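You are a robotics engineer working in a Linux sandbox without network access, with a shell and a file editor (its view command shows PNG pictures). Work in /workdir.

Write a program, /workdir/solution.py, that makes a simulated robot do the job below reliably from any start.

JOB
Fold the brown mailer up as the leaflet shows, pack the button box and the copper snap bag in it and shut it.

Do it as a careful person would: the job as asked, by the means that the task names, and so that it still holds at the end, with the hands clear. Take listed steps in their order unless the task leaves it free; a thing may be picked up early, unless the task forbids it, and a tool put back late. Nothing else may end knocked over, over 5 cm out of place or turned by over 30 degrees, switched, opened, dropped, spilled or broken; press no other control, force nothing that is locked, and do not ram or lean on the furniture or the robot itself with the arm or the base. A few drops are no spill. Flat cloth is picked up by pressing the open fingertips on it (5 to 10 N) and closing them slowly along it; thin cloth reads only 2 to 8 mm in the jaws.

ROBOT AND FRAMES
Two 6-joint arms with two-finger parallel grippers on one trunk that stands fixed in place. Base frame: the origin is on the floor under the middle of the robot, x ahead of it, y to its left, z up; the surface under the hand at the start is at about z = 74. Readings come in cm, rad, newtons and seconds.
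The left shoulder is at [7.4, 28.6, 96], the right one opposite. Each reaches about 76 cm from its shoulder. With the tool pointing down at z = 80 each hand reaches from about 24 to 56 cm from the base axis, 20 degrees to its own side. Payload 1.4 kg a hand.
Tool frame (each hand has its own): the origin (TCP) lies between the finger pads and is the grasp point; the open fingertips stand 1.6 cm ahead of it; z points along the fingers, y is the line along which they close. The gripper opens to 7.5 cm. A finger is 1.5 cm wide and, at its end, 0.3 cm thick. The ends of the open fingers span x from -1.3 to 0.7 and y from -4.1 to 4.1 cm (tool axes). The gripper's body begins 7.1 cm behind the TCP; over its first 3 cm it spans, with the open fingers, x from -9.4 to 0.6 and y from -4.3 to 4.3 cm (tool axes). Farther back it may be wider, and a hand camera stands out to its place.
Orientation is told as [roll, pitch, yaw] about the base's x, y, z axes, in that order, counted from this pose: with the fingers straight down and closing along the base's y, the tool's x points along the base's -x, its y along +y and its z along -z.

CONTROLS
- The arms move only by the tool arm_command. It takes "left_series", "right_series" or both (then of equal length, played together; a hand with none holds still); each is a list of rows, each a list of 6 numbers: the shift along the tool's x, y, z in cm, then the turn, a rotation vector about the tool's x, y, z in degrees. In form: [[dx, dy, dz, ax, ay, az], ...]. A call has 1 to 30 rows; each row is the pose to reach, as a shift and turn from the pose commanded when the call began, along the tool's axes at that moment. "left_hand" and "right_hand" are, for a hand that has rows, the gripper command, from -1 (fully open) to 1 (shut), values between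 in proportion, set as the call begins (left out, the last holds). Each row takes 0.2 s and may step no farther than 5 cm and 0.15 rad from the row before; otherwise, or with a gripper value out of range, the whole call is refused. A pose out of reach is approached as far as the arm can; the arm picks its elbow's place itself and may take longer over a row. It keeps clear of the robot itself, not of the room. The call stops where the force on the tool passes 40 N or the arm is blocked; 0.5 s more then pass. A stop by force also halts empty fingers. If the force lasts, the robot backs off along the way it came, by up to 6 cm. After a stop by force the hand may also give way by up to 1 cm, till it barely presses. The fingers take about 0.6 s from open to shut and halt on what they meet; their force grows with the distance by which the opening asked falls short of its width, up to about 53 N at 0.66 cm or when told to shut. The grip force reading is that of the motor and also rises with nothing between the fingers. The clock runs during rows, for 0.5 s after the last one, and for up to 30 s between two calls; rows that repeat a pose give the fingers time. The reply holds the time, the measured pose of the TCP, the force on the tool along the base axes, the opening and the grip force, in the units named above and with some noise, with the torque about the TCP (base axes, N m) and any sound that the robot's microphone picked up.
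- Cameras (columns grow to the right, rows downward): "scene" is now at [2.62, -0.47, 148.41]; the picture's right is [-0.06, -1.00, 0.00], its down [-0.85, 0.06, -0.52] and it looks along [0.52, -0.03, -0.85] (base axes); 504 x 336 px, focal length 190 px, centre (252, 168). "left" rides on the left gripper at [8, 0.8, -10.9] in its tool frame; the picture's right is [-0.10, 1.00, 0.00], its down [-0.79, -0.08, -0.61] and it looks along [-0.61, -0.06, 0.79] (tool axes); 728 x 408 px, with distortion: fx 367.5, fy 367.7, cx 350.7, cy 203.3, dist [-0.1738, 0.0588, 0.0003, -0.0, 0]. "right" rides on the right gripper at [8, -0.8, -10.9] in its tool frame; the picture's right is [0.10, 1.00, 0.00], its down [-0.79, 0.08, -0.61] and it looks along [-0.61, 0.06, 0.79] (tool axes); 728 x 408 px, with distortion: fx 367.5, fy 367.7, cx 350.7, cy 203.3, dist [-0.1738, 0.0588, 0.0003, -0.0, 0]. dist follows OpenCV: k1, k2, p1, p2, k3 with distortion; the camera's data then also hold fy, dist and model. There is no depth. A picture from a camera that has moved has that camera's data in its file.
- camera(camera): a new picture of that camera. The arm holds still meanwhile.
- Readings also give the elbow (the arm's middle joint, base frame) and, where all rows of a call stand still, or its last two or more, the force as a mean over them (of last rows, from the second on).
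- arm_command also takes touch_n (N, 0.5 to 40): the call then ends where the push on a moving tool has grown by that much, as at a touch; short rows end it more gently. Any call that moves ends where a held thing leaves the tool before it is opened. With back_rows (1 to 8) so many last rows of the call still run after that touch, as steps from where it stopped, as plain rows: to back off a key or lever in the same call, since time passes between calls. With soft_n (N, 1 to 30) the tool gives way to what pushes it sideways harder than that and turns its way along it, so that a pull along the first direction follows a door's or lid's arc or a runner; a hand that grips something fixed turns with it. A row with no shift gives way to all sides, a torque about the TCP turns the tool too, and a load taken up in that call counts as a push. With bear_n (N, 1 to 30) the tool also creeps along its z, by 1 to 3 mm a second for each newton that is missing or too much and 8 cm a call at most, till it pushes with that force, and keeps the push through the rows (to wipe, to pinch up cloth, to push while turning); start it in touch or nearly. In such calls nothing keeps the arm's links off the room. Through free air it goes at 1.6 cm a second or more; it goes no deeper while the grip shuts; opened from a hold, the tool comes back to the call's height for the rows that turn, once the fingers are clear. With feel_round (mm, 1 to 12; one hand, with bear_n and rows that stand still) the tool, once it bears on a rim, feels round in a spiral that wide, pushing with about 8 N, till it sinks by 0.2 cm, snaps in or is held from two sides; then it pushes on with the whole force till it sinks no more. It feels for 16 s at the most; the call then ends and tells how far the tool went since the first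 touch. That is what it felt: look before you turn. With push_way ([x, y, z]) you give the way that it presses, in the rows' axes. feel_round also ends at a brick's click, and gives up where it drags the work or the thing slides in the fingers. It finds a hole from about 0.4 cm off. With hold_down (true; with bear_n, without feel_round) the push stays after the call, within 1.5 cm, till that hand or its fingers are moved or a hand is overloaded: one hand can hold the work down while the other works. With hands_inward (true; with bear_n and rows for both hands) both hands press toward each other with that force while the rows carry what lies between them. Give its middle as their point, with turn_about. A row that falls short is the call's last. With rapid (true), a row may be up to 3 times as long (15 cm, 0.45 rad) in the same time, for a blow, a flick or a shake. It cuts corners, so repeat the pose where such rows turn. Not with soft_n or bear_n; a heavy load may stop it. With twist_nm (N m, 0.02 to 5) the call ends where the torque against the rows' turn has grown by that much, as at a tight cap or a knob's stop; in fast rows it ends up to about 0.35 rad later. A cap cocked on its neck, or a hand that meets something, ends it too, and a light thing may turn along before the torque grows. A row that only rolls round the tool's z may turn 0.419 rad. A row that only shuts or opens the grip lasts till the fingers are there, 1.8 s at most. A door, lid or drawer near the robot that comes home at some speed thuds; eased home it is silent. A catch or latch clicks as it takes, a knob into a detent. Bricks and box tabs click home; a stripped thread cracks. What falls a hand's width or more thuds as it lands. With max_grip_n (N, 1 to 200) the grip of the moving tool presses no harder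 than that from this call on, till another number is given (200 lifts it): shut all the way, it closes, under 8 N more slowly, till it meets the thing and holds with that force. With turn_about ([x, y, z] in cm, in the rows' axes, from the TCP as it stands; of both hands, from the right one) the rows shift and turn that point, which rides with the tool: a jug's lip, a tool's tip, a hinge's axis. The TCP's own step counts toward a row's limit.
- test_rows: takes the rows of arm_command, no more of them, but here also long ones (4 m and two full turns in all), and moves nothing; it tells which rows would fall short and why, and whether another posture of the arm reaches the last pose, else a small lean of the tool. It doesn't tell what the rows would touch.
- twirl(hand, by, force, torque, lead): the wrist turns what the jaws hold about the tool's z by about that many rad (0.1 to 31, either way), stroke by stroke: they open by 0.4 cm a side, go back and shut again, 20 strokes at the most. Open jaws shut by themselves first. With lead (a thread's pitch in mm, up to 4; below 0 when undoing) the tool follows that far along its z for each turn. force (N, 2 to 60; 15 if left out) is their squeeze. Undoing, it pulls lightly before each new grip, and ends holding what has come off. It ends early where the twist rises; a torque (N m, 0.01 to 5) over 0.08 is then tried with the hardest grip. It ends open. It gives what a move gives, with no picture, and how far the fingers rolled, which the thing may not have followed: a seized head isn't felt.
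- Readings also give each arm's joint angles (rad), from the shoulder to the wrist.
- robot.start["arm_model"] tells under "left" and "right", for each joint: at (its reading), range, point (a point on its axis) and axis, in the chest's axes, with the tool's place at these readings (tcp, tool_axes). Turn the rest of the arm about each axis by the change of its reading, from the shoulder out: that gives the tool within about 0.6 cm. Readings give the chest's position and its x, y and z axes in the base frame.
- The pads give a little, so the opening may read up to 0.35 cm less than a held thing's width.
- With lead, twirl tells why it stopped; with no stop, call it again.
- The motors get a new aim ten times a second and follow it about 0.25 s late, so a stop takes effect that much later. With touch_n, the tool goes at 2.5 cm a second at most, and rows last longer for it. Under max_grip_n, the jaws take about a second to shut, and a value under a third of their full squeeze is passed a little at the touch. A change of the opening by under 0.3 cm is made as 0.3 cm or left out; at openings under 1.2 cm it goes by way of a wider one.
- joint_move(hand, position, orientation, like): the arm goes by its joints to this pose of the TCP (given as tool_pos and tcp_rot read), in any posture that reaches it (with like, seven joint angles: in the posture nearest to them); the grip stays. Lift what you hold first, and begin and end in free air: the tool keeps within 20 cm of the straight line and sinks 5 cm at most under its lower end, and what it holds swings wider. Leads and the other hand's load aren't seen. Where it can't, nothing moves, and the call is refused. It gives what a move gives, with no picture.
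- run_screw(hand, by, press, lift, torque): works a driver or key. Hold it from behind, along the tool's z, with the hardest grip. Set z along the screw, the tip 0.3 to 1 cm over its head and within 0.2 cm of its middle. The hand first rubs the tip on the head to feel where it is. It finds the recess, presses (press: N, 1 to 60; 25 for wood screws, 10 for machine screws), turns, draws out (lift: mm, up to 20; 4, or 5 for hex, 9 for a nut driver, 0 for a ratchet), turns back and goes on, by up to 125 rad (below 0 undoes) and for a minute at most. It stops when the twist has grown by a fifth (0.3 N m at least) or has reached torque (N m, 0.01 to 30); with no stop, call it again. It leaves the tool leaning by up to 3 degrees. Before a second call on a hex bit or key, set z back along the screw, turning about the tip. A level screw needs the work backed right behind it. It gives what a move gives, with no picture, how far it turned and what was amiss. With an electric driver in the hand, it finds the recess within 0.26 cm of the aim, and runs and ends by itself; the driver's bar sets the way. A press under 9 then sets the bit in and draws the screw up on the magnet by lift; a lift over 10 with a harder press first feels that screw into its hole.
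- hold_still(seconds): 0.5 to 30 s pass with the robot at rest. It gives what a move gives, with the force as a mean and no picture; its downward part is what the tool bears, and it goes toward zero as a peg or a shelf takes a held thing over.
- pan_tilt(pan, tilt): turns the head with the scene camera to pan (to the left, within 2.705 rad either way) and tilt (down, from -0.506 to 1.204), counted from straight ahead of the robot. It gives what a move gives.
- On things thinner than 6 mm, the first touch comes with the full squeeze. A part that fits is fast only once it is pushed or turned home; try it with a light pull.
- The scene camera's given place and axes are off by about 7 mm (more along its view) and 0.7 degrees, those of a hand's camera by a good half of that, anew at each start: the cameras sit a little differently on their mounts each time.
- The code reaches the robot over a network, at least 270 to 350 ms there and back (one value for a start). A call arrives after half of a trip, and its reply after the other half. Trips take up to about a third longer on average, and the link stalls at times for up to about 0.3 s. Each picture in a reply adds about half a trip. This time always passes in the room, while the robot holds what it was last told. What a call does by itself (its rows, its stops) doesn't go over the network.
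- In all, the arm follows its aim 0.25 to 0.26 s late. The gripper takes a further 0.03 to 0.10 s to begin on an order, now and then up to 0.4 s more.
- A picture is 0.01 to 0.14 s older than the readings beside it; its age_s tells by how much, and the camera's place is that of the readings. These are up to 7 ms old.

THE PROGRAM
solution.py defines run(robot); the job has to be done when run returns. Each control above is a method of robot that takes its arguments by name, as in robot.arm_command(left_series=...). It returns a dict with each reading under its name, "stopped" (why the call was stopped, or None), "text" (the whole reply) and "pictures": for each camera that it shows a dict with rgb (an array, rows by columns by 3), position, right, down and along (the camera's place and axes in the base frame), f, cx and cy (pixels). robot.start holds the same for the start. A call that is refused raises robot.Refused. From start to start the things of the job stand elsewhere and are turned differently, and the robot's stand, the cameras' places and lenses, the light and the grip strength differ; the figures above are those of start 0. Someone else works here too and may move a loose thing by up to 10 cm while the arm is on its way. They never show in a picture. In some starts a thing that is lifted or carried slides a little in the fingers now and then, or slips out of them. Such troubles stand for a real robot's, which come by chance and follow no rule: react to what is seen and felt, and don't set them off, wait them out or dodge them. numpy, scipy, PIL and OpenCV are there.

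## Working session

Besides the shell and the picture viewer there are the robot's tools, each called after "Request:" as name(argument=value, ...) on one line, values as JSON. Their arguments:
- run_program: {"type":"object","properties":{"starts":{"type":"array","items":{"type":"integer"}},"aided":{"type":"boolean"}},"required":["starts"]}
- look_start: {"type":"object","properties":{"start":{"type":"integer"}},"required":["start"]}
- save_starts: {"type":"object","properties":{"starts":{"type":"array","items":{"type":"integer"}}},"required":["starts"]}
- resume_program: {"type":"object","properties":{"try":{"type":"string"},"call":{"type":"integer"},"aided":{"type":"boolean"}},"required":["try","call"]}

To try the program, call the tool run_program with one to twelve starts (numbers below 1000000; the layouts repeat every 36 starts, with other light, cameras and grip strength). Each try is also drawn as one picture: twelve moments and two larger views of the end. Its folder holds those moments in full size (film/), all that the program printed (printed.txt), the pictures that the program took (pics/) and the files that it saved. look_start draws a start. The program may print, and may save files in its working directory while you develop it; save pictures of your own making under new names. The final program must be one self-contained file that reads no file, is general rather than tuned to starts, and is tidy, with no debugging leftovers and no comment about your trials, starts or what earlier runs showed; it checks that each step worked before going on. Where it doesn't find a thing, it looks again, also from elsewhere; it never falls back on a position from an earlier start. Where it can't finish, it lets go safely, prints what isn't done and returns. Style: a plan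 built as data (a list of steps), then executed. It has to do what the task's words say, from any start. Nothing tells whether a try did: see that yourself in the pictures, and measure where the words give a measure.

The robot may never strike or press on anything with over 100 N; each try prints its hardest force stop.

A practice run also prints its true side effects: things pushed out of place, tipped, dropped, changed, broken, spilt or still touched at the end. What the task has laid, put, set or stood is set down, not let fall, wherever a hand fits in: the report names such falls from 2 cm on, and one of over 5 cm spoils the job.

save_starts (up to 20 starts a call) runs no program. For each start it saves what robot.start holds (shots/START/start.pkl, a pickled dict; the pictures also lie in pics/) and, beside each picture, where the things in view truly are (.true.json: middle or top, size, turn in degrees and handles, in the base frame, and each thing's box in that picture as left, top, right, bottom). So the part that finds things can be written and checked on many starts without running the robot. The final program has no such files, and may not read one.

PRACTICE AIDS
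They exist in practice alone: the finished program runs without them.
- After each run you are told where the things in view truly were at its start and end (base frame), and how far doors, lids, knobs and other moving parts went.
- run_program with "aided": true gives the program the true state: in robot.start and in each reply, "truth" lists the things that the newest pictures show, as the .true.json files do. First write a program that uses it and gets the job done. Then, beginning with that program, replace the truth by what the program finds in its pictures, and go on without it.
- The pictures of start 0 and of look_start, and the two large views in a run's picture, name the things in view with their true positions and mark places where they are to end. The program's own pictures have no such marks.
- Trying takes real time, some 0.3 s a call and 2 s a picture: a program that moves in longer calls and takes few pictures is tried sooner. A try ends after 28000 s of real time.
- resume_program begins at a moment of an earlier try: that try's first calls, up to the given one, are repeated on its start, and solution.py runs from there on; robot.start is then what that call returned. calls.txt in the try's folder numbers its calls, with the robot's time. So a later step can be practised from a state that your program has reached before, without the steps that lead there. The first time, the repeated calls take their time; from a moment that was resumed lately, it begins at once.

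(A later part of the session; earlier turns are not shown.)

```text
truly, at the end (base frame, cm): brown mailer middle [42.8, -1.2, 74.1], turned -94.0 degrees; brown mailer right wall top middle [42.2, -9.7, 80.3], turned to 89.8 degrees (shut 90.0, open 0.0); brown mailer right front ear middle [39.3, -9.5, 77.1], turned to 89.4 degrees (shut 90.0, open 0.0); brown mailer right outer wall middle [42.2, -10.0, 77.2], turned to 89.5 degrees (shut 90.0, open 0.0); brown mailer right inner wall middle [42.2, -9.3, 77.3], turned to 89.5 degrees (shut 90.0, open 0.0); brown mailer right lid wing middle [42.4, -8.5, 77.8], turned to 99.9 degrees (shut 90.0, open 0.0); brown mailer left wall top middle [43.3, 7.3, 80.2], turned to 93.3 degrees (shut 90.0, open 0.0); brown mailer left front ear middle [40.4, 7.5, 77.1], turned to 89.4 degrees (shut 90.0, open 0.0); brown mailer left outer wall middle [43.4, 7.6, 77.2], turned to 89.6 degrees (shut 90.0, open 0.0); brown mailer left inner wall middle [43.3, 6.9, 77.2], turned to 86.0 degrees (shut 90.0, open 0.0); brown mailer left lid wing middle [43.4, 6.3, 77.8], turned to 94.6 degrees (shut 90.0, open 0.0); brown mailer front wall middle [37.6, -0.8, 77.2], turned to 89.2 degrees (shut 90.0, open 0.0); brown mailer tuck flap middle [37.9, -0.9, 77.1], turned to 88.1 degrees (shut 90.0, open 0.0); brown mailer lid middle [42.8, -1.2, 80.0], turned to 91.5 degrees (shut 90.0, open 0.0); brown mailer back wall middle [47.8, -1.5, 77.2], turned to 91.2 degrees (shut 90.0, open 0.0); mailer leaflet middle [74.1, -5.0, 87.3], turned -90.0 degrees
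truly, parts that move: brown mailer right back ear turns from 90 (shut) to 0 (open) degrees: 0 at the start, -23.8 to 148.7 on the way, 89.4 at the end; brown mailer right outer wall turns from 90 (shut) to 0 (open) degrees: -0 at the start, -0 to 90.5 on the way, 89.5 at the end; brown mailer right wall top turns from 90 (shut) to 0 (open) degrees: -0 at the start, -0 to 99.1 on the way, 89.8 at the end; brown mailer back wall turns from 90 (shut) to 0 (open) degrees: -0 at the start, -0 to 146.4 on the way, 91.2 at the end; brown mailer right lid wing turns from 90 (shut) to 0 (open) degrees: 0 at the start, -0.1 to 171.5 on the way, 99.9 at the end; brown mailer right inner wall turns from 90 (shut) to 0 (open) degrees: -0 at the start, -0 to 119.3 on the way, 89.5 at the end; brown mailer right front ear turns from 90 (shut) to 0 (open) degrees: -0 at the start, -27.8 to 145 on the way, 89.4 at the end; brown mailer lid turns from 90 (shut) to 0 (open) degrees: -0 at the start, -10.6 to 91.5 on the way, 91.5 at the end
move the copper snap bag out of the way
lay the blank sideways
lift the tuck flap
lift the front wall
lift the front wall
fold the front and back walls up
turn the box to face the robot
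turn the box to face the robot
turn the box to face the robot
fold the left front ear in
fold the left back ear in
fold the right front ear in
fold the right back ear in
fold the right wall up
roll the right wall in
fold the left wall up
roll the left wall in
lay the button box ready
pack the button box
pack the copper snap bag
fold the right wing
fold the tuck flap
fold the left wing
shut the lid
press the lid home
The mailer is folded, packed and shut.

start 302: the program ran to its end; ended at 1028 s after 415 calls; force stops 1, the hardest at 40 N; side effects: none; picture: runs/115_start302/film.png
truly, at the start (base frame, cm): brown mailer middle [46.1, -5.0, 74.1], turned -36.0 degrees; button box middle [50.7, -30.1, 74.9], turned -41.0 degrees; brown mailer inside top [46.3, -4.7, 74.3], turned -36.0 degrees; copper snap bag middle [38.3, 37.2, 74.9], turned -134.0 degrees; knurled mast rod middle [36.5, -56.0, 81.0], turned -90.0 degrees; plain mast rod middle [36.5, -61.5, 81.0], turned -90.0 degrees; brown mailer left inner wall middle [31.0, 5.8, 74.1], turned to -0.0 degrees (shut 90.0, open 0.0); brown mailer left wall top middle [33.7, 3.9, 74.1], turned to -0.0 degrees (shut 90.0, open 0.0); brown mailer left outer wall middle [36.4, 1.9, 74.1], turned to -0.0 degrees (shut 90.0, open 0.0); brown mailer left back ear middle [42.1, 7.8, 74.1], turned to 0.0 degrees (shut 90.0, open 0.0); teal thread cone middle [46.5, -54.2, 79.6], turned 120.0 degrees; peg block middle [36.5, -61.0, 75.2], turned -90.0 degrees; brown mailer left front ear middle [32.7, -5.3, 74.1], turned to -0.0 degrees (shut 90.0, open 0.0); brown mailer left lid wing middle [47.5, 14.0, 74.1], turned to 0.0 degrees (shut 90.0, open 0.0); black thumb nut middle [36.5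, -66.5, 76.1], turned -90.0 degrees; orange thread cone middle [46.5, -63.5, 79.6], turned -20.0 degrees
truly, at the end (base frame, cm): brown mailer middle [42.8, -0.5, 74.1], turned -92.0 degrees; brown mailer right wall top middle [42.4, -9.0, 80.3], turned to 83.3 degrees (shut 90.0, open 0.0); brown mailer right front ear middle [39.5, -8.9, 77.1], turned to 89.4 degrees (shut 90.0, open 0.0); brown mailer left wall top middle [43.1, 8.1, 80.3], turned to 84.7 degrees (shut 90.0, open 0.0); brown mailer left front ear middle [40.2, 8.2, 77.1], turned to 89.4 degrees (shut 90.0, open 0.0); brown mailer right outer wall middle [42.4, -9.3, 77.2], turned to 89.6 degrees (shut 90.0, open 0.0); brown mailer right inner wall middle [42.5, -8.6, 77.4], turned to 95.9 degrees (shut 90.0, open 0.0); brown mailer right lid wing middle [42.6, -7.8, 77.8], turned to 98.8 degrees (shut 90.0, open 0.0); brown mailer left outer wall middle [43.1, 8.4, 77.2], turned to 89.6 degrees (shut 90.0, open 0.0); brown mailer left inner wall middle [43.1, 7.7, 77.3], turned to 94.6 degrees (shut 90.0, open 0.0); brown mailer left lid wing middle [43.2, 6.9, 77.8], turned to 97.9 degrees (shut 90.0, open 0.0); brown mailer front wall middle [37.6, -0.3, 77.2], turned to 89.2 degrees (shut 90.0, open 0.0); brown mailer tuck flap middle [37.9, -0.3, 77.1], turned to 88.1 degrees (shut 90.0, open 0.0); brown mailer lid middle [42.8, -0.5, 80.0], turned to 91.5 degrees (shut 90.0, open 0.0); brown mailer back wall middle [47.8, -0.7, 77.2], turned to 91.2 degrees (shut 90.0, open 0.0); teal thread cone middle [46.5, -54.2, 79.6], turned 120.0 degrees
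truly, parts that move: brown mailer left inner wall turns from 90 (shut) to 0 (open) degrees: -0 at the start, -0 to 119.3 on the way, 94.6 at the end; brown mailer left wall top turns from 90 (shut) to 0 (open) degrees: -0 at the start, -0 to 99.6 on the way, 84.7 at the end; brown mailer left outer wall turns from 90 (shut) to 0 (open) degrees: -0 at the start, -0 to 90.4 on the way, 89.6 at the end; brown mailer left back ear turns from 90 (shut) to 0 (open) degrees: 0 at the start, -23.9 to 150.1 on the way, 89.4 at the end; brown mailer left front ear turns from 90 (shut) to 0 (open) degrees: -0 at the start, -28.3 to 144.3 on the way, 89.4 at the end; brown mailer left lid wing turns from 90 (shut) to 0 (open) degrees: 0 at the start, 0 to 166.9 on the way, 97.9 at the end; brown mailer right front ear turns from 90 (shut) to 0 (open) degrees: -0 at the start, -28.3 to 144.9 on the way, 89.4 at the end; brown mailer front wall turns from 90 (shut) to 0 (open) degrees: 0 at the start, 0 to 148.7 on the way, 89.2 at the end
move the button box out of the way
  the button box is not in the jaws
move the button box out of the way
move the copper snap bag out of the way
lay the blank sideways
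lift the tuck flap
lift the tuck flap
lift the front wall
lift the front wall
fold the front and back walls up
turn the box to face the robot
turn the box to face the robot
fold the left front ear in
fold the left back ear in
fold the right front ear in
fold the right back ear in
fold the right wall up
roll the right wall in
fold the left wall up
roll the left wall in
pack the button box
pack the copper snap bag
fold the right wing
fold the tuck flap
fold the left wing
shut the lid
press the lid home
The mailer is folded, packed and shut.

start 303: the program ran to its end; ended at 999 s after 397 calls; force stops 0; side effects: none; picture: runs/115_start303/film.png
truly, at the start (base frame, cm): brown mailer middle [44.5, -4.6, 74.1], turned -127.0 degrees; button box middle [55.4, -28.9, 74.9], turned -160.0 degrees; brown mailer inside top [44.8, -4.8, 74.3], turned -127.0 degrees; copper snap bag middle [55.5, 40.5, 74.9], turned 127.0 degrees; knurled mast rod middle [36.5, -51.0, 81.0], turned -90.0 degrees; plain mast rod middle [36.5, -56.5, 81.0], turned -90.0 degrees; peg block middle [36.5, -56.0, 75.2], turned -90.0 degrees; teal thread cone middle [46.5, -49.2, 79.6], turned 120.0 degrees; black thumb nut middle [36.5, -61.5, 76.1], turned -90.0 degrees; orange thread cone middle [46.5, -58.5, 79.6], turned -20.0 degrees; purple thread cone middle [56.0, -49.2, 79.6], turned 50.0 degrees; brown mailer right inner wall middle [33.3, -19.5, 74.1], turned to -0.0 degrees (shut 90.0, open 0.0); yellow thread cone middle [56.0, -58.5, 79.6], turned -90.0 degrees; brown mailer right wall top middle [35.3, -16.8, 74.1], turned to -0.0 degrees (shut 90.0, open 0.0); brown mailer right back ear middle [44.5, -18.0, 74.1], turned to 0.0 degrees (shut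 90.0, open 0.0); brown mailer right outer wall middle [37.3, -14.1, 74.1], turned to -0.0 degrees (shut 90.0, open 0.0)
truly, at the end (base frame, cm): brown mailer middle [42.9, -1.0, 74.1], turned -90.0 degrees; brown mailer right wall top middle [43.0, -9.5, 80.3], turned to 90.4 degrees (shut 90.0, open 0.0); brown mailer right front ear middle [40.0, -9.5, 77.1], turned to 89.4 degrees (shut 90.0, open 0.0); brown mailer left wall top middle [42.9, 7.5, 80.3], turned to 90.4 degrees (shut 90.0, open 0.0); brown mailer left front ear middle [40.0, 7.5, 77.1], turned to 89.4 degrees (shut 90.0, open 0.0); brown mailer right outer wall middle [43.0, -9.9, 77.2], turned to 89.5 degrees (shut 90.0, open 0.0); brown mailer right inner wall middle [43.0, -9.2, 77.3], turned to 88.9 degrees (shut 90.0, open 0.0); brown mailer right lid wing middle [43.1, -8.4, 77.8], turned to 98.0 degrees (shut 90.0, open 0.0); brown mailer left outer wall middle [42.9, 7.8, 77.2], turned to 89.5 degrees (shut 90.0, open 0.0); brown mailer left inner wall middle [42.9, 7.1, 77.3], turned to 89.0 degrees (shut 90.0, open 0.0); brown mailer left lid wing middle [43.0, 6.3, 77.8], turned to 98.8 degrees (shut 90.0, open 0.0); brown mailer front wall middle [37.7, -1.0, 77.2], turned to 89.2 degrees (shut 90.0, open 0.0); brown mailer tuck flap middle [38.0, -1.0, 77.1], turned to 88.1 degrees (shut 90.0, open 0.0); brown mailer lid middle [43.0, -1.0, 80.0], turned to 91.5 degrees (shut 90.0, open 0.0); brown mailer back wall middle [48.0, -1.0, 77.2], turned to 91.2 degrees (shut 90.0, open 0.0); knurled mast rod middle [36.5, -51.0, 81.0], turned -90.0 degrees
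truly, parts that move: brown mailer right inner wall turns from 90 (shut) to 0 (open) degrees: -0 at the start, -0 to 119.6 on the way, 88.9 at the end; brown mailer right wall top turns from 90 (shut) to 0 (open) degrees: -0 at the start, -0 to 99.3 on the way, 90.4 at the end; brown mailer right back ear turns from 90 (shut) to 0 (open) degrees: 0 at the start, -23.9 to 146.6 on the way, 89.4 at the end; brown mailer right outer wall turns from 90 (shut) to 0 (open) degrees: -0 at the start, -0 to 90.4 on the way, 89.5 at the end; brown mailer left front ear turns from 90 (shut) to 0 (open) degrees: -0 at the start, -27.9 to 145.9 on the way, 89.4 at the end; brown mailer front wall turns from 90 (shut) to 0 (open) degrees: 0 at the start, 0 to 148.6 on the way, 89.2 at the end; brown mailer right lid wing turns from 90 (shut) to 0 (open) degrees: 0 at the start, -0.1 to 167.3 on the way, 98 at the end; brown mailer left outer wall turns from 90 (shut) to 0 (open) degrees: -0 at the start, -0 to 90.4 on the way, 89.5 at the end
move the button box out of the way
lay the blank sideways
lift the tuck flap
lift the front wall
lift the front wall
fold the front and back walls up
turn the box to face the robot
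turn the box to face the robot
turn the box to face the robot
fold the left front ear in
fold the left back ear in
fold the right front ear in
fold the right back ear in
fold the right wall up
roll the right wall in
fold the left wall up
roll the left wall in
pack the button box
pack the copper snap bag
fold the right wing
fold the tuck flap
fold the left wing
shut the lid
press the lid home
The mailer is folded, packed and shut.

start 304: the program ran to its end; ended at 964 s after 393 calls; force stops 0; side effects: none; picture: runs/115_start304/film.png
truly, at the start (base frame, cm): brown mailer middle [47.3, -5.1, 74.1], turned 88.0 degrees; button box middle [42.5, -48.0, 74.9], turned 4.0 degrees; brown mailer inside top [46.9, -5.0, 74.3], turned 88.0 degrees; copper snap bag middle [29.1, 17.0, 74.9], turned 180.0 degrees; brown mailer right lid wing middle [31.4, 5.4, 74.1], turned to 0.0 degrees (shut 90.0, open 0.0); brown mailer tuck flap middle [23.4, -4.3, 74.1], turned to -0.0 degrees (shut 90.0, open 0.0); brown mailer lid middle [31.1, -4.5, 74.1], turned to -0.0 degrees (shut 90.0, open 0.0); brown mailer left inner wall middle [46.7, -23.6, 74.1], turned to -0.0 degrees (shut 90.0, open 0.0); brown mailer right back ear middle [39.6, 5.9, 74.1], turned to 0.0 degrees (shut 90.0, open 0.0); brown mailer left wall top middle [46.8, -20.3, 74.1], turned to -0.0 degrees (shut 90.0, open 0.0); brown mailer left back ear middle [38.9, -15.5, 74.1], turned to 0.0 degrees (shut 90.0, open 0.0); brown mailer back wall middle [39.1, -4.8, 74.1], turned to -0.0 degrees (shut 90.0, open 0.0); brown mailer left outer wall middle [47.0, -17.0, 74.1], turned to -0.0 degrees (shut 90.0, open 0.0); brown mailer left lid wing middle [30.8, -14.5, 74.1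], turned to 0.0 degrees (shut 90.0, open 0.0); brown mailer right outer wall middle [47.7, 6.8, 74.1], turned to -0.0 degrees (shut 90.0, open 0.0); brown mailer right wall top middle [47.8, 10.2, 74.1], turned to -0.0 degrees (shut 90.0, open 0.0)
truly, at the end (base frame, cm): brown mailer middle [44.1, -1.4, 74.1], turned -93.0 degrees; brown mailer right wall top middle [43.6, -9.9, 80.3], turned to 89.1 degrees (shut 90.0, open 0.0); brown mailer right front ear middle [40.7, -9.7, 77.1], turned to 89.4 degrees (shut 90.0, open 0.0); brown mailer right outer wall middle [43.6, -10.2, 77.2], turned to 89.5 degrees (shut 90.0, open 0.0); brown mailer left front ear middle [41.6, 7.3, 77.1], turned to 89.4 degrees (shut 90.0, open 0.0); brown mailer left wall top middle [44.5, 7.2, 80.2], turned to 93.4 degrees (shut 90.0, open 0.0); brown mailer right inner wall middle [43.7, -9.5, 77.3], turned to 90.2 degrees (shut 90.0, open 0.0); brown mailer right lid wing middle [43.8, -8.7, 77.8], turned to 100.3 degrees (shut 90.0, open 0.0); brown mailer left outer wall middle [44.5, 7.5, 77.2], turned to 89.6 degrees (shut 90.0, open 0.0); brown mailer left inner wall middle [44.5, 6.8, 77.2], turned to 85.9 degrees (shut 90.0, open 0.0); brown mailer left lid wing middle [44.6, 6.1, 77.8], turned to 96.1 degrees (shut 90.0, open 0.0); brown mailer front wall middle [38.9, -1.1, 77.2], turned to 89.2 degrees (shut 90.0, open 0.0); brown mailer tuck flap middle [39.2, -1.1, 77.1], turned to 88.1 degrees (shut 90.0, open 0.0); brown mailer lid middle [44.1, -1.4, 80.0], turned to 91.5 degrees (shut 90.0, open 0.0); brown mailer back wall middle [49.1, -1.6, 77.2], turned to 91.2 degrees (shut 90.0, open 0.0); mailer leaflet middle [70.6, -9.2, 87.3], turned -86.0 degrees
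truly, parts that move: brown mailer right lid wing turns from 90 (shut) to 0 (open) degrees: 0 at the start, -0.5 to 172 on the way, 100.3 at the end; brown mailer tuck flap turns from 90 (shut) to 0 (open) degrees: -0 at the start, -0 to 115.6 on the way, 88.1 at the end; brown mailer lid turns from 90 (shut) to 0 (open) degrees: -0 at the start, -10.3 to 91.5 on the way, 91.5 at the end; brown mailer left inner wall turns from 90 (shut) to 0 (open) degrees: -0 at the start, -0 to 110.5 on the way, 85.9 at the end; brown mailer right back ear turns from 90 (shut) to 0 (open) degrees: 0 at the start, -23.9 to 143.4 on the way, 89.4 at the end; brown mailer left wall top turns from 90 (shut) to 0 (open) degrees: -0 at the start, -0 to 99.7 on the way, 93.4 at the end; brown mailer left back ear turns from 90 (shut) to 0 (open) degrees: 0 at the start, -23.9 to 146.9 on the way, 89.4 at the end; brown mailer back wall turns from 90 (shut) to 0 (open) degrees: -0 at the start, -0 to 146.4 on the way, 91.2 at the end
move the copper snap bag out of the way
lay the blank sideways
lay the blank sideways
lift the tuck flap
lift the front wall
lift the front wall
fold the front and back walls up
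turn the box to face the robot
turn the box to face the robot
fold the left front ear in
fold the left back ear in
fold the right front ear in
fold the right back ear in
fold the right wall up
roll the right wall in
fold the left wall up
roll the left wall in
pack the button box
pack the copper snap bag
fold the right wing
fold the tuck flap
fold the left wing
shut the lid
press the lid home
The mailer is folded, packed and shut.

start 305: the program ran to its end; ended at 1046 s after 417 calls; force stops 0; side effects: none; picture: runs/115_start305/film.png
truly, at the start (base frame, cm): brown mailer middle [46.8, -6.1, 74.1], turned -4.0 degrees; button box middle [37.2, -24.9, 74.9], turned -89.0 degrees; brown mailer inside top [46.8, -5.7, 74.3], turned -4.0 degrees; copper snap bag middle [39.3, 34.9, 74.9], turned -146.0 degrees; brown mailer left front ear middle [35.5, -13.5, 74.1], turned to -0.0 degrees (shut 90.0, open 0.0); brown mailer left lid wing middle [37.9, 10.7, 74.1], turned to 0.0 degrees (shut 90.0, open 0.0); brown mailer left back ear middle [36.6, 2.6, 74.1], turned to 0.0 degrees (shut 90.0, open 0.0); brown mailer front wall middle [46.2, -14.3, 74.1], turned to 0.0 degrees (shut 90.0, open 0.0); brown mailer left outer wall middle [34.9, -5.3, 74.1], turned to -0.0 degrees (shut 90.0, open 0.0); brown mailer left wall top middle [31.5, -5.1, 74.1], turned to -0.0 degrees (shut 90.0, open 0.0); brown mailer left inner wall middle [28.2, -4.9, 74.1], turned to -0.0 degrees (shut 90.0, open 0.0); brown mailer lid middle [47.8, 10.1, 74.1], turned to -0.0 degrees (shut 90.0, open 0.0); brown mailer tuck flap middle [48.3, 17.7, 74.1], turned to -0.0 degrees (shut 90.0, open 0.0); brown mailer back wall middle [47.3, 2.1, 74.1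], turned to -0.0 degrees (shut 90.0, open 0.0); brown mailer right front ear middle [56.9, -14.9, 74.1], turned to -0.0 degrees (shut 90.0, open 0.0); brown mailer right lid wing middle [57.7, 9.4, 74.1], turned to 0.0 degrees (shut 90.0, open 0.0)
truly, at the end (base frame, cm): brown mailer middle [40.4, -0.3, 74.1], turned -95.0 degrees; brown mailer right wall top middle [39.7, -8.7, 80.3], turned to 84.6 degrees (shut 90.0, open 0.0); brown mailer right front ear middle [36.7, -8.5, 77.1], turned to 89.4 degrees (shut 90.0, open 0.0); brown mailer left wall top middle [41.2, 8.2, 80.3], turned to 89.6 degrees (shut 90.0, open 0.0); brown mailer left front ear middle [38.2, 8.5, 77.1], turned to 89.4 degrees (shut 90.0, open 0.0); brown mailer right outer wall middle [39.6, -9.1, 77.2], turned to 89.6 degrees (shut 90.0, open 0.0); brown mailer right inner wall middle [39.7, -8.4, 77.3], turned to 94.6 degrees (shut 90.0, open 0.0); brown mailer right lid wing middle [39.9, -7.5, 77.8], turned to 100.1 degrees (shut 90.0, open 0.0); brown mailer left outer wall middle [41.2, 8.6, 77.2], turned to 89.5 degrees (shut 90.0, open 0.0); brown mailer left inner wall middle [41.1, 7.9, 77.3], turned to 89.7 degrees (shut 90.0, open 0.0); brown mailer left lid wing middle [41.2, 7.1, 77.8], turned to 98.8 degrees (shut 90.0, open 0.0); brown mailer front wall middle [35.2, 0.2, 77.2], turned to 89.2 degrees (shut 90.0, open 0.0); brown mailer tuck flap middle [35.5, 0.2, 77.1], turned to 88.1 degrees (shut 90.0, open 0.0); brown mailer lid middle [40.4, -0.3, 80.0], turned to 91.5 degrees (shut 90.0, open 0.0); brown mailer back wall middle [45.5, -0.7, 77.2], turned to 91.2 degrees (shut 90.0, open 0.0); knurled mast rod middle [31.5, -56.0, 81.0], turned -90.0 degrees
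truly, parts that move: brown mailer left front ear turns from 90 (shut) to 0 (open) degrees: -0 at the start, -30.2 to 145 on the way, 89.4 at the end; brown mailer left lid wing turns from 90 (shut) to 0 (open) degrees: 0 at the start, 0 to 168.2 on the way, 98.8 at the end; brown mailer left back ear turns from 90 (shut) to 0 (open) degrees: 0 at the start, -23.8 to 142.5 on the way, 89.4 at the end; brown mailer front wall turns from 90 (shut) to 0 (open) degrees: 0 at the start, 0 to 149.1 on the way, 89.2 at the end; brown mailer left outer wall turns from 90 (shut) to 0 (open) degrees: -0 at the start, -0 to 90.4 on the way, 89.5 at the end; brown mailer left wall top turns from 90 (shut) to 0 (open) degrees: -0 at the start, -0.1 to 99.7 on the way, 89.6 at the end; brown mailer left inner wall turns from 90 (shut) to 0 (open) degrees: -0 at the start, -0 to 119.2 on the way, 89.7 at the end; brown mailer lid turns from 90 (shut) to 0 (open) degrees: -0 at the start, -10.5 to 91.5 on the way, 91.5 at the end
move the button box out of the way
move the copper snap bag out of the way
lay the blank sideways
lift the tuck flap
lift the tuck flap
lift the front wall
lift the front wall
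fold the front and back walls up
turn the box to face the robot
turn the box to face the robot
turn the box to face the robot
fold the left front ear in
fold the left back ear in
fold the right front ear in
fold the right back ear in
fold the right wall up
roll the right wall in
fold the left wall up
roll the left wall in
pack the button box
pack the copper snap bag
fold the right wing
fold the tuck flap
fold the left wing
shut the lid
press the lid home
The mailer is folded, packed and shut.

start 306: the program ran to its end; ended at 954 s after 395 calls; force stops 0; side effects: none; picture: runs/115_start306/film.png
truly, at the start (base frame, cm): brown mailer middle [39.7, 2.0, 74.1], turned -77.0 degrees; button box middle [44.3, -26.6, 74.9], turned 164.0 degrees; brown mailer inside top [40.1, 2.0, 74.3], turned -77.0 degrees; copper snap bag middle [31.0, 39.5, 74.9], turned -73.0 degrees; brown mailer left inner wall middle [35.5, 20.0, 74.1], turned to -0.0 degrees (shut 90.0, open 0.0); brown mailer left wall top middle [36.2, 16.8, 74.1], turned to -0.0 degrees (shut 90.0, open 0.0); brown mailer left outer wall middle [37.0, 13.5, 74.1], turned to -0.0 degrees (shut 90.0, open 0.0); brown mailer left front ear middle [29.4, 10.6, 74.1], turned to -0.0 degrees (shut 90.0, open 0.0); brown mailer left back ear middle [45.1, 14.3, 74.1], turned to 0.0 degrees (shut 90.0, open 0.0); brown mailer front wall middle [31.7, 0.1, 74.1], turned to 0.0 degrees (shut 90.0, open 0.0); brown mailer right front ear middle [34.3, -10.3, 74.1], turned to -0.0 degrees (shut 90.0, open 0.0); brown mailer right outer wall middle [42.4, -9.6, 74.1], turned to -0.0 degrees (shut 90.0, open 0.0); brown mailer left lid wing middle [53.2, 15.3, 74.1], turned to 0.0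 degrees (shut 90.0, open 0.0); brown mailer right wall top middle [43.2, -12.9, 74.1], turned to -0.0 degrees (shut 90.0, open 0.0); brown mailer back wall middle [47.7, 3.8, 74.1], turned to -0.0 degrees (shut 90.0, open 0.0); brown mailer right inner wall middle [43.9, -16.1, 74.1], turned to -0.0 degrees (shut 90.0, open 0.0)
truly, at the end (base frame, cm): brown mailer middle [44.6, 2.3, 74.1], turned -91.0 degrees; brown mailer left front ear middle [41.9, 10.8, 77.1], turned to 89.4 degrees (shut 90.0, open 0.0); brown mailer left wall top middle [44.8, 10.8, 80.3], turned to 90.0 degrees (shut 90.0, open 0.0); brown mailer left outer wall middle [44.8, 11.1, 77.2], turned to 89.5 degrees (shut 90.0, open 0.0); brown mailer left inner wall middle [44.8, 10.4, 77.3], turned to 89.3 degrees (shut 90.0, open 0.0); brown mailer right wall top middle [44.4, -6.3, 80.3], turned to 85.4 degrees (shut 90.0, open 0.0); brown mailer left lid wing middle [44.9, 9.6, 77.8], turned to 100.1 degrees (shut 90.0, open 0.0); brown mailer right front ear middle [41.4, -6.2, 77.1], turned to 89.4 degrees (shut 90.0, open 0.0); brown mailer right outer wall middle [44.4, -6.6, 77.2], turned to 89.6 degrees (shut 90.0, open 0.0); brown mailer right inner wall middle [44.4, -5.9, 77.3], turned to 93.9 degrees (shut 90.0, open 0.0); brown mailer right lid wing middle [44.5, -5.1, 77.8], turned to 99.6 degrees (shut 90.0, open 0.0); brown mailer front wall middle [39.4, 2.4, 77.2], turned to 89.2 degrees (shut 90.0, open 0.0); brown mailer tuck flap middle [39.7, 2.4, 77.1], turned to 88.1 degrees (shut 90.0, open 0.0); brown mailer lid middle [44.6, 2.3, 80.0], turned to 91.5 degrees (shut 90.0, open 0.0); brown mailer back wall middle [49.7, 2.1, 77.2], turned to 91.2 degrees (shut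 90.0, open 0.0); knurled mast rod middle [31.5, -46.0, 81.0], turned -90.0 degrees
truly, parts that move: brown mailer left inner wall turns from 90 (shut) to 0 (open) degrees: -0 at the start, -0 to 119.3 on the way, 89.3 at the end; brown mailer left wall top turns from 90 (shut) to 0 (open) degrees: -0 at the start, -0.1 to 99.7 on the way, 90 at the end; brown mailer left outer wall turns from 90 (shut) to 0 (open) degrees: -0 at the start, -0 to 90.4 on the way, 89.5 at the end; brown mailer left front ear turns from 90 (shut) to 0 (open) degrees: -0 at the start, -28.7 to 144.7 on the way, 89.4 at the end; brown mailer left back ear turns from 90 (shut) to 0 (open) degrees: 0 at the start, -23.9 to 149.8 on the way, 89.4 at the end; brown mailer front wall turns from 90 (shut) to 0 (open) degrees: 0 at the start, 0 to 148.8 on the way, 89.2 at the end; brown mailer right front ear turns from 90 (shut) to 0 (open) degrees: -0 at the start, -28.7 to 145.2 on the way, 89.4 at the end; brown mailer right outer wall turns from 90 (shut) to 0 (open) degrees: -0 at the start, -0 to 90.4 on the way, 89.6 at the end
move the button box out of the way
move the copper snap bag out of the way
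lay the blank sideways
lift the tuck flap
lift the front wall
lift the front wall
fold the front and back walls up
turn the box to face the robot
turn the box to face the robot
fold the left front ear in
fold the left back ear in
fold the right front ear in
fold the right back ear in
fold the right wall up
roll the right wall in
fold the left wall up
roll the left wall in
pack the button box
pack the copper snap bag
fold the right wing
fold the tuck flap
fold the left wing
shut the lid
press the lid home
The mailer is folded, packed and shut.

start 307: the program ran to its end; ended at 963 s after 385 calls; force stops 0; side effects: none; picture: runs/115_start307/film.png
truly, at the start (base frame, cm): brown mailer middle [40.4, 11.5, 74.1], turned 138.0 degrees; button box middle [49.1, -15.8, 74.9], turned -52.0 degrees; brown mailer inside top [40.1, 11.2, 74.3], turned 138.0 degrees; copper snap bag middle [24.9, 51.3, 74.9], turned -169.0 degrees; knurled mast rod middle [26.5, -46.0, 81.0], turned -90.0 degrees; teal thread cone middle [36.5, -44.2, 79.6], turned 120.0 degrees; plain mast rod middle [26.5, -51.5, 81.0], turned -90.0 degrees; orange thread cone middle [36.5, -53.5, 79.6], turned -20.0 degrees; purple thread cone middle [46.0, -44.2, 79.6], turned 50.0 degrees; peg block middle [26.5, -51.0, 75.2], turned -90.0 degrees; black thumb nut middle [26.5, -56.5, 76.1], turned -90.0 degrees; brown mailer right inner wall middle [26.6, 24.0, 74.1], turned to -0.0 degrees (shut 90.0, open 0.0); brown mailer right front ear middle [37.8, 24.7, 74.1], turned to -0.0 degrees (shut 90.0, open 0.0); brown mailer right wall top middle [29.1, 21.8, 74.1], turned to -0.0 degrees (shut 90.0, open 0.0); yellow thread cone middle [46.0, -53.5, 79.6], turned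 -90.0 degrees; brown mailer right outer wall middle [31.6, 19.5, 74.1], turned to -0.0 degrees (shut 90.0, open 0.0)
truly, at the end (base frame, cm): brown mailer middle [42.8, 3.0, 74.1], turned -92.0 degrees; brown mailer left wall top middle [43.1, 11.5, 80.3], turned to 89.8 degrees (shut 90.0, open 0.0); brown mailer left front ear middle [40.1, 11.6, 77.1], turned to 89.4 degrees (shut 90.0, open 0.0); brown mailer left outer wall middle [43.1, 11.8, 77.2], turned to 89.5 degrees (shut 90.0, open 0.0); brown mailer left inner wall middle [43.1, 11.1, 77.3], turned to 89.5 degrees (shut 90.0, open 0.0); brown mailer left lid wing middle [43.2, 10.4, 77.8], turned to 95.4 degrees (shut 90.0, open 0.0); brown mailer right wall top middle [42.6, -5.6, 80.2], turned to 90.5 degrees (shut 90.0, open 0.0); brown mailer right outer wall middle [42.6, -5.9, 77.2], turned to 89.5 degrees (shut 90.0, open 0.0); brown mailer front wall middle [37.6, 3.1, 77.2], turned to 89.2 degrees (shut 90.0, open 0.0); brown mailer tuck flap middle [37.9, 3.1, 77.1], turned to 88.1 degrees (shut 90.0, open 0.0); brown mailer right inner wall middle [42.6, -5.2, 77.3], turned to 88.9 degrees (shut 90.0, open 0.0); brown mailer right lid wing middle [42.7, -4.3, 77.8], turned to 101.2 degrees (shut 90.0, open 0.0); brown mailer lid middle [42.8, 3.0, 80.0], turned to 91.5 degrees (shut 90.0, open 0.0); brown mailer back wall middle [47.9, 2.8, 77.2], turned to 91.2 degrees (shut 90.0, open 0.0); teal thread cone middle [36.5, -44.2, 79.6], turned 120.0 degrees; knurled mast rod middle [26.5, -46.0, 81.0], turned -90.0 degrees
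truly, parts that move: brown mailer right inner wall turns from 90 (shut) to 0 (open) degrees: -0 at the start, -0 to 119.3 on the way, 88.9 at the end; brown mailer right front ear turns from 90 (shut) to 0 (open) degrees: -0 at the start, -27.8 to 145.7 on the way, 89.4 at the end; brown mailer right wall top turns from 90 (shut) to 0 (open) degrees: -0 at the start, -0 to 98.8 on the way, 90.5 at the end; brown mailer right outer wall turns from 90 (shut) to 0 (open) degrees: -0 at the start, -0 to 90.4 on the way, 89.5 at the end; brown mailer left lid wing turns from 90 (shut) to 0 (open) degrees: 0 at the start, -0.5 to 162.8 on the way, 95.4 at the end; brown mailer tuck flap turns from 90 (shut) to 0 (open) degrees: -0 at the start, -0 to 115.5 on the way, 88.1 at the end; brown mailer lid turns from 90 (shut) to 0 (open) degrees: -0 at the start, -11.2 to 91.5 on the way, 91.5 at the end; brown mailer left back ear turns from 90 (shut) to 0 (open) degrees: 0 at the start, -23.9 to 148.9 on the way, 89.4 at the end
move the button box out of the way
lay the blank sideways
lift the tuck flap
lift the front wall
lift the front wall
fold the front and back walls up
turn the box to face the robot
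turn the box to face the robot
fold the left front ear in
fold the left back ear in
fold the right front ear in
fold the right back ear in
fold the right wall up
roll the right wall in
fold the left wall up
roll the left wall in
pack the button box
pack the copper snap bag
fold the right wing
fold the tuck flap
fold the left wing
shut the lid
press the lid home
The mailer is folded, packed and shut.

start 308: the program ran to its end; ended at 966 s after 388 calls; force stops 0; side effects: none; picture: runs/115_start308/film.png
truly, at the start (base frame, cm): brown mailer middle [39.8, 10.8, 74.1], turned -115.0 degrees; button box middle [56.3, -13.6, 74.9], turned 53.0 degrees; brown mailer inside top [40.2, 10.7, 74.3], turned -115.0 degrees; copper snap bag middle [55.4, 37.4, 74.9], turned -118.0 degrees; knurled mast rod middle [36.5, -46.0, 81.0], turned -90.0 degrees; plain mast rod middle [36.5, -51.5, 81.0], turned -90.0 degrees; teal thread cone middle [46.5, -44.2, 79.6], turned 120.0 degrees; peg block middle [36.5, -51.0, 75.2], turned -90.0 degrees; black thumb nut middle [36.5, -56.5, 76.1], turned -90.0 degrees; orange thread cone middle [46.5, -53.5, 79.6], turned -20.0 degrees; purple thread cone middle [56.0, -44.2, 79.6], turned 50.0 degrees; yellow thread cone middle [56.0, -53.5, 79.6], turned -90.0 degrees; brown mailer left front ear middle [37.2, 24.0, 74.1], turned to -0.0 degrees (shut 90.0, open 0.0); brown mailer right inner wall middle [31.9, -6.0, 74.1], turned to -0.0 degrees (shut 90.0, open 0.0); brown mailer left inner wall middle [47.8, 27.6, 74.1], turned to -0.0 degrees (shut 90.0, open 0.0); brown mailer left wall top middle [46.4, 24.6, 74.1], turned to -0.0 degrees (shut 90.0, open 0.0)
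truly, at the end (base frame, cm): brown mailer middle [41.5, 3.1, 74.1], turned -94.0 degrees; brown mailer left wall top middle [42.0, 11.6, 80.3], turned to 90.3 degrees (shut 90.0, open 0.0); brown mailer left front ear middle [39.1, 11.7, 77.1], turned to 89.4 degrees (shut 90.0, open 0.0); brown mailer left outer wall middle [42.1, 11.9, 77.2], turned to 89.5 degrees (shut 90.0, open 0.0); brown mailer left inner wall middle [42.0, 11.2, 77.3], turned to 89.0 degrees (shut 90.0, open 0.0); brown mailer left lid wing middle [42.1, 10.4, 77.8], turned to 97.9 degrees (shut 90.0, open 0.0); brown mailer right wall top middle [40.9, -5.4, 80.3], turned to 88.8 degrees (shut 90.0, open 0.0); brown mailer front wall middle [36.3, 3.4, 77.2], turned to 89.2 degrees (shut 90.0, open 0.0); brown mailer right outer wall middle [40.9, -5.8, 77.2], turned to 89.5 degrees (shut 90.0, open 0.0); brown mailer tuck flap middle [36.6, 3.4, 77.1], turned to 88.1 degrees (shut 90.0, open 0.0); brown mailer right inner wall middle [41.0, -5.1, 77.3], turned to 90.5 degrees (shut 90.0, open 0.0); brown mailer lid middle [41.5, 3.1, 80.0], turned to 91.5 degrees (shut 90.0, open 0.0); brown mailer right lid wing middle [41.1, -4.2, 77.8], turned to 101.2 degrees (shut 90.0, open 0.0); brown mailer back wall middle [46.6, 2.7, 77.2], turned to 91.2 degrees (shut 90.0, open 0.0); knurled mast rod middle [36.5, -46.0, 81.0], turned -90.0 degrees; teal thread cone middle [46.5, -44.2, 79.6], turned 120.0 degrees
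truly, parts that move: brown mailer left front ear turns from 90 (shut) to 0 (open) degrees: -0 at the start, -29.2 to 145.1 on the way, 89.4 at the end; brown mailer right inner wall turns from 90 (shut) to 0 (open) degrees: -0 at the start, -0 to 119.1 on the way, 90.5 at the end; brown mailer left inner wall turns from 90 (shut) to 0 (open) degrees: -0 at the start, -0 to 119.2 on the way, 89 at the end; brown mailer left wall top turns from 90 (shut) to 0 (open) degrees: -0 at the start, -0 to 99.7 on the way, 90.3 at the end; brown mailer right wall top turns from 90 (shut) to 0 (open) degrees: -0 at the start, -0.1 to 99.4 on the way, 88.8 at the end; brown mailer right outer wall turns from 90 (shut) to 0 (open) degrees: -0 at the start, -0 to 90.4 on the way, 89.5 at the end; brown mailer left outer wall turns from 90 (shut) to 0 (open) degrees: -0 at the start, -0 to 90.4 on the way, 89.5 at the end; brown mailer right back ear turns from 90 (shut) to 0 (open) degrees: 0 at the start, -23.9 to 144.7 on the way, 89.4 at the end
move the button box out of the way
lay the blank sideways
lift the tuck flap
lift the front wall
fold the front and back walls up
turn the box to face the robot
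turn the box to face the robot
fold the left front ear in
fold the left back ear in
fold the right front ear in
fold the right back ear in
fold the right wall up
roll the right wall in
fold the left wall up
roll the left wall in
pack the button box
  the button box is not in the jaws
pack the button box
pack the copper snap bag
fold the right wing
fold the tuck flap
fold the left wing
shut the lid
press the lid home
The mailer is folded, packed and shut.

start 309: the program ran to its end; ended at 1003 s after 417 calls; force stops 0; side effects: none; picture: runs/115_start309/film.png
truly, at the start (base frame, cm): brown mailer middle [36.0, 1.3, 74.1], turned -105.0 degrees; button box middle [47.9, -27.6, 74.9], turned 140.0 degrees; brown mailer inside top [36.4, 1.2, 74.3], turned -105.0 degrees; copper snap bag middle [57.6, 23.5, 74.9], turned 25.0 degrees; knurled mast rod middle [31.5, -56.0, 81.0], turned -90.0 degrees; plain mast rod middle [31.5, -61.5, 81.0], turned -90.0 degrees; teal thread cone middle [41.5, -54.2, 79.6], turned 120.0 degrees; orange thread cone middle [41.5, -63.5, 79.6], turned -20.0 degrees; peg block middle [31.5, -61.0, 75.2], turned -90.0 degrees; black thumb nut middle [31.5, -66.5, 76.1], turned -90.0 degrees; purple thread cone middle [51.0, -54.2, 79.6], turned 50.0 degrees; yellow thread cone middle [51.0, -63.5, 79.6], turned -90.0 degrees; brown mailer left inner wall middle [40.8, 19.3, 74.1], turned to -0.0 degrees (shut 90.0, open 0.0); brown mailer right inner wall middle [31.2, -16.7, 74.1], turned to -0.0 degrees (shut 90.0, open 0.0); bar rest middle [34.5, -88.0, 74.6], turned -90.0 degrees; brown mailer left front ear middle [31.0, 13.8, 74.1], turned to -0.0 degrees (shut 90.0, open 0.0)
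truly, at the end (base frame, cm): brown mailer middle [42.9, 0.4, 74.1], turned -92.0 degrees; brown mailer right wall top middle [42.6, -8.1, 80.3], turned to 83.9 degrees (shut 90.0, open 0.0); brown mailer right front ear middle [39.7, -8.0, 77.1], turned to 89.4 degrees (shut 90.0, open 0.0); brown mailer left wall top middle [43.2, 9.0, 80.3], turned to 83.9 degrees (shut 90.0, open 0.0); brown mailer left front ear middle [40.2, 9.0, 77.1], turned to 89.4 degrees (shut 90.0, open 0.0); brown mailer right outer wall middle [42.6, -8.4, 77.2], turned to 89.6 degrees (shut 90.0, open 0.0); brown mailer right inner wall middle [42.6, -7.7, 77.4], turned to 95.4 degrees (shut 90.0, open 0.0); brown mailer left outer wall middle [43.2, 9.3, 77.2], turned to 89.6 degrees (shut 90.0, open 0.0); brown mailer right lid wing middle [42.8, -7.0, 77.8], turned to 96.8 degrees (shut 90.0, open 0.0); brown mailer left inner wall middle [43.2, 8.6, 77.4], turned to 95.4 degrees (shut 90.0, open 0.0); brown mailer left lid wing middle [43.3, 7.7, 77.8], turned to 101.1 degrees (shut 90.0, open 0.0); brown mailer front wall middle [37.7, 0.6, 77.2], turned to 89.2 degrees (shut 90.0, open 0.0); brown mailer tuck flap middle [38.0, 0.6, 77.1], turned to 88.1 degrees (shut 90.0, open 0.0); brown mailer lid middle [42.9, 0.4, 80.0], turned to 91.5 degrees (shut 90.0, open 0.0); brown mailer back wall middle [48.0, 0.3, 77.2], turned to 91.2 degrees (shut 90.0, open 0.0); knurled mast rod middle [31.5, -56.0, 81.0], turned -90.0 degrees
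truly, parts that move: brown mailer left inner wall turns from 90 (shut) to 0 (open) degrees: -0 at the start, -0 to 119.5 on the way, 95.4 at the end; brown mailer right inner wall turns from 90 (shut) to 0 (open) degrees: -0 at the start, -0.1 to 118.7 on the way, 95.4 at the end; brown mailer left front ear turns from 90 (shut) to 0 (open) degrees: -0 at the start, -30 to 145 on the way, 89.4 at the end; brown mailer right wall top turns from 90 (shut) to 0 (open) degrees: -0 at the start, -0.1 to 98.4 on the way, 83.9 at the end; brown mailer left wall top turns from 90 (shut) to 0 (open) degrees: -0 at the start, -0 to 99.7 on the way, 83.9 at the end; brown mailer left outer wall turns from 90 (shut) to 0 (open) degrees: -0 at the start, -0 to 90.4 on the way, 89.6 at the end; brown mailer right outer wall turns from 90 (shut) to 0 (open) degrees: -0 at the start, -0 to 90.4 on the way, 89.6 at the end; brown mailer right back ear turns from 90 (shut) to 0 (open) degrees: 0 at the start, -23.9 to 143.4 on the way, 89.4 at the end
move the button box out of the way
move the copper snap bag out of the way
lay the blank sideways
lift the tuck flap
lift the tuck flap
lift the front wall
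lift the front wall
fold the front and back walls up
turn the box to face the robot
turn the box to face the robot
turn the box to face the robot
fold the left front ear in
fold the left back ear in
fold the right front ear in
fold the right back ear in
fold the right wall up
roll the right wall in
fold the left wall up
roll the left wall in
pack the button box
pack the copper snap bag
fold the right wing
fold the tuck flap
fold the left wing
shut the lid
press the lid home
The mailer is folded, packed and shut.

start 310: the program ran to its end; ended at 948 s after 387 calls; force stops 2, the hardest at 40 N; side effects: none; picture: runs/115_start310/film.png
truly, at the start (base frame, cm): brown mailer middle [48.0, -5.4, 74.1], turned -93.0 degrees; button box middle [65.2, -25.1, 74.9], turned 59.0 degrees; brown mailer inside top [48.4, -5.4, 74.3], turned -93.0 degrees; copper snap bag middle [35.9, 25.4, 74.9], turned -5.0 degrees; brown mailer right front ear middle [39.4, -15.6, 74.1], turned to -0.0 degrees (shut 90.0, open 0.0); brown mailer right wall top middle [47.2, -20.6, 74.1], turned to -0.0 degrees (shut 90.0, open 0.0); brown mailer right inner wall middle [47.0, -23.9, 74.1], turned to -0.0 degrees (shut 90.0, open 0.0); brown mailer right outer wall middle [47.3, -17.3, 74.1], turned to -0.0 degrees (shut 90.0, open 0.0); brown mailer front wall middle [39.9, -4.9, 74.1], turned to -0.0 degrees (shut 90.0, open 0.0); brown mailer right back ear middle [55.5, -16.6, 74.1], turned to 0.0 degrees (shut 90.0, open 0.0); brown mailer back wall middle [56.2, -5.9, 74.1], turned to -0.0 degrees (shut 90.0, open 0.0); brown mailer left front ear middle [40.6, 5.8, 74.1], turned to -0.0 degrees (shut 90.0, open 0.0); brown mailer right lid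 wing middle [63.7, -16.2, 74.1], turned to 0.0 degrees (shut 90.0, open 0.0); brown mailer left outer wall middle [48.7, 6.5, 74.1], turned to -0.0 degrees (shut 90.0, open 0.0); brown mailer lid middle [64.3, -6.3, 74.1], turned to -0.0 degrees (shut 90.0, open 0.0); brown mailer left wall top middle [48.9, 9.9, 74.1], turned to -0.0 degrees (shut 90.0, open 0.0)
truly, at the end (base frame, cm): brown mailer middle [44.3, -0.8, 74.1], turned -90.0 degrees; brown mailer right wall top middle [44.2, -9.3, 80.3], turned to 86.2 degrees (shut 90.0, open 0.0); brown mailer right front ear middle [41.3, -9.3, 77.1], turned to 89.4 degrees (shut 90.0, open 0.0); brown mailer left wall top middle [44.3, 7.7, 80.3], turned to 86.6 degrees (shut 90.0, open 0.0); brown mailer left front ear middle [41.4, 7.7, 77.1], turned to 89.4 degrees (shut 90.0, open 0.0); brown mailer right outer wall middle [44.2, -9.7, 77.2], turned to 89.6 degrees (shut 90.0, open 0.0); brown mailer right inner wall middle [44.2, -8.9, 77.3], turned to 93.1 degrees (shut 90.0, open 0.0); brown mailer right lid wing middle [44.3, -8.1, 77.9], turned to 100.0 degrees (shut 90.0, open 0.0); brown mailer left outer wall middle [44.3, 8.0, 77.2], turned to 89.6 degrees (shut 90.0, open 0.0); brown mailer left inner wall middle [44.3, 7.3, 77.3], turned to 92.7 degrees (shut 90.0, open 0.0); brown mailer left lid wing middle [44.4, 6.6, 77.9], turned to 98.4 degrees (shut 90.0, open 0.0); brown mailer tuck flap middle [39.4, -0.8, 77.3], turned to 89.3 degrees (shut 90.0, open 0.0); brown mailer front wall middle [39.1, -0.8, 77.2], turned to 89.3 degrees (shut 90.0, open 0.0); brown mailer lid middle [44.3, -0.8, 80.1], turned to 90.3 degrees (shut 90.0, open 0.0); brown mailer back wall middle [49.4, -0.8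, 77.2], turned to 91.1 degrees (shut 90.0, open 0.0)
truly, parts that move: brown mailer right front ear turns from 90 (shut) to 0 (open) degrees: -0 at the start, -27.8 to 146.8 on the way, 89.4 at the end; brown mailer right wall top turns from 90 (shut) to 0 (open) degrees: -0 at the start, -0 to 99.5 on the way, 86.2 at the end; brown mailer right inner wall turns from 90 (shut) to 0 (open) degrees: -0 at the start, -0 to 119.1 on the way, 93.1 at the end; brown mailer right outer wall turns from 90 (shut) to 0 (open) degrees: -0 at the start, -0.1 to 90.4 on the way, 89.6 at the end; brown mailer front wall turns from 90 (shut) to 0 (open) degrees: -0 at the start, -0 to 148.5 on the way, 89.3 at the end; brown mailer right back ear turns from 90 (shut) to 0 (open) degrees: 0 at the start, -23.9 to 143.4 on the way, 89.4 at the end; brown mailer back wall turns from 90 (shut) to 0 (open) degrees: -0 at the start, -0.1 to 146.4 on the way, 91.1 at the end; brown mailer left front ear turns from 90 (shut) to 0 (open) degrees: -0 at the start, -27.8 to 145.3 on the way, 89.4 at the end
move the copper snap bag out of the way
lay the blank sideways
lift the tuck flap
lift the front wall
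lift the front wall
fold the front and back walls up
turn the box to face the robot
turn the box to face the robot
fold the left front ear in
fold the left back ear in
fold the right front ear in
fold the right back ear in
fold the right wall up
roll the right wall in
fold the left wall up
roll the left wall in
pack the button box
pack the copper snap bag
fold the right wing
fold the tuck flap
fold the left wing
shut the lid
press the lid home
The mailer is folded, packed and shut.
```

```bash
cd /workdir && wc -l solution.py && cat src/[a-y]_*.py | diff - solution.py && echo same && ls runs | tail -15 && ls runs/115_start310
```

```text
1872 solution.py
same
114_start296
114_start297
114_start298
115_start299
115_start300
115_start301
115_start302
115_start303
115_start304
115_start305
115_start306
115_start307
115_start308
115_start309
115_start310
calls.txt
film
film.png
pics
printed.txt
solution.py
```

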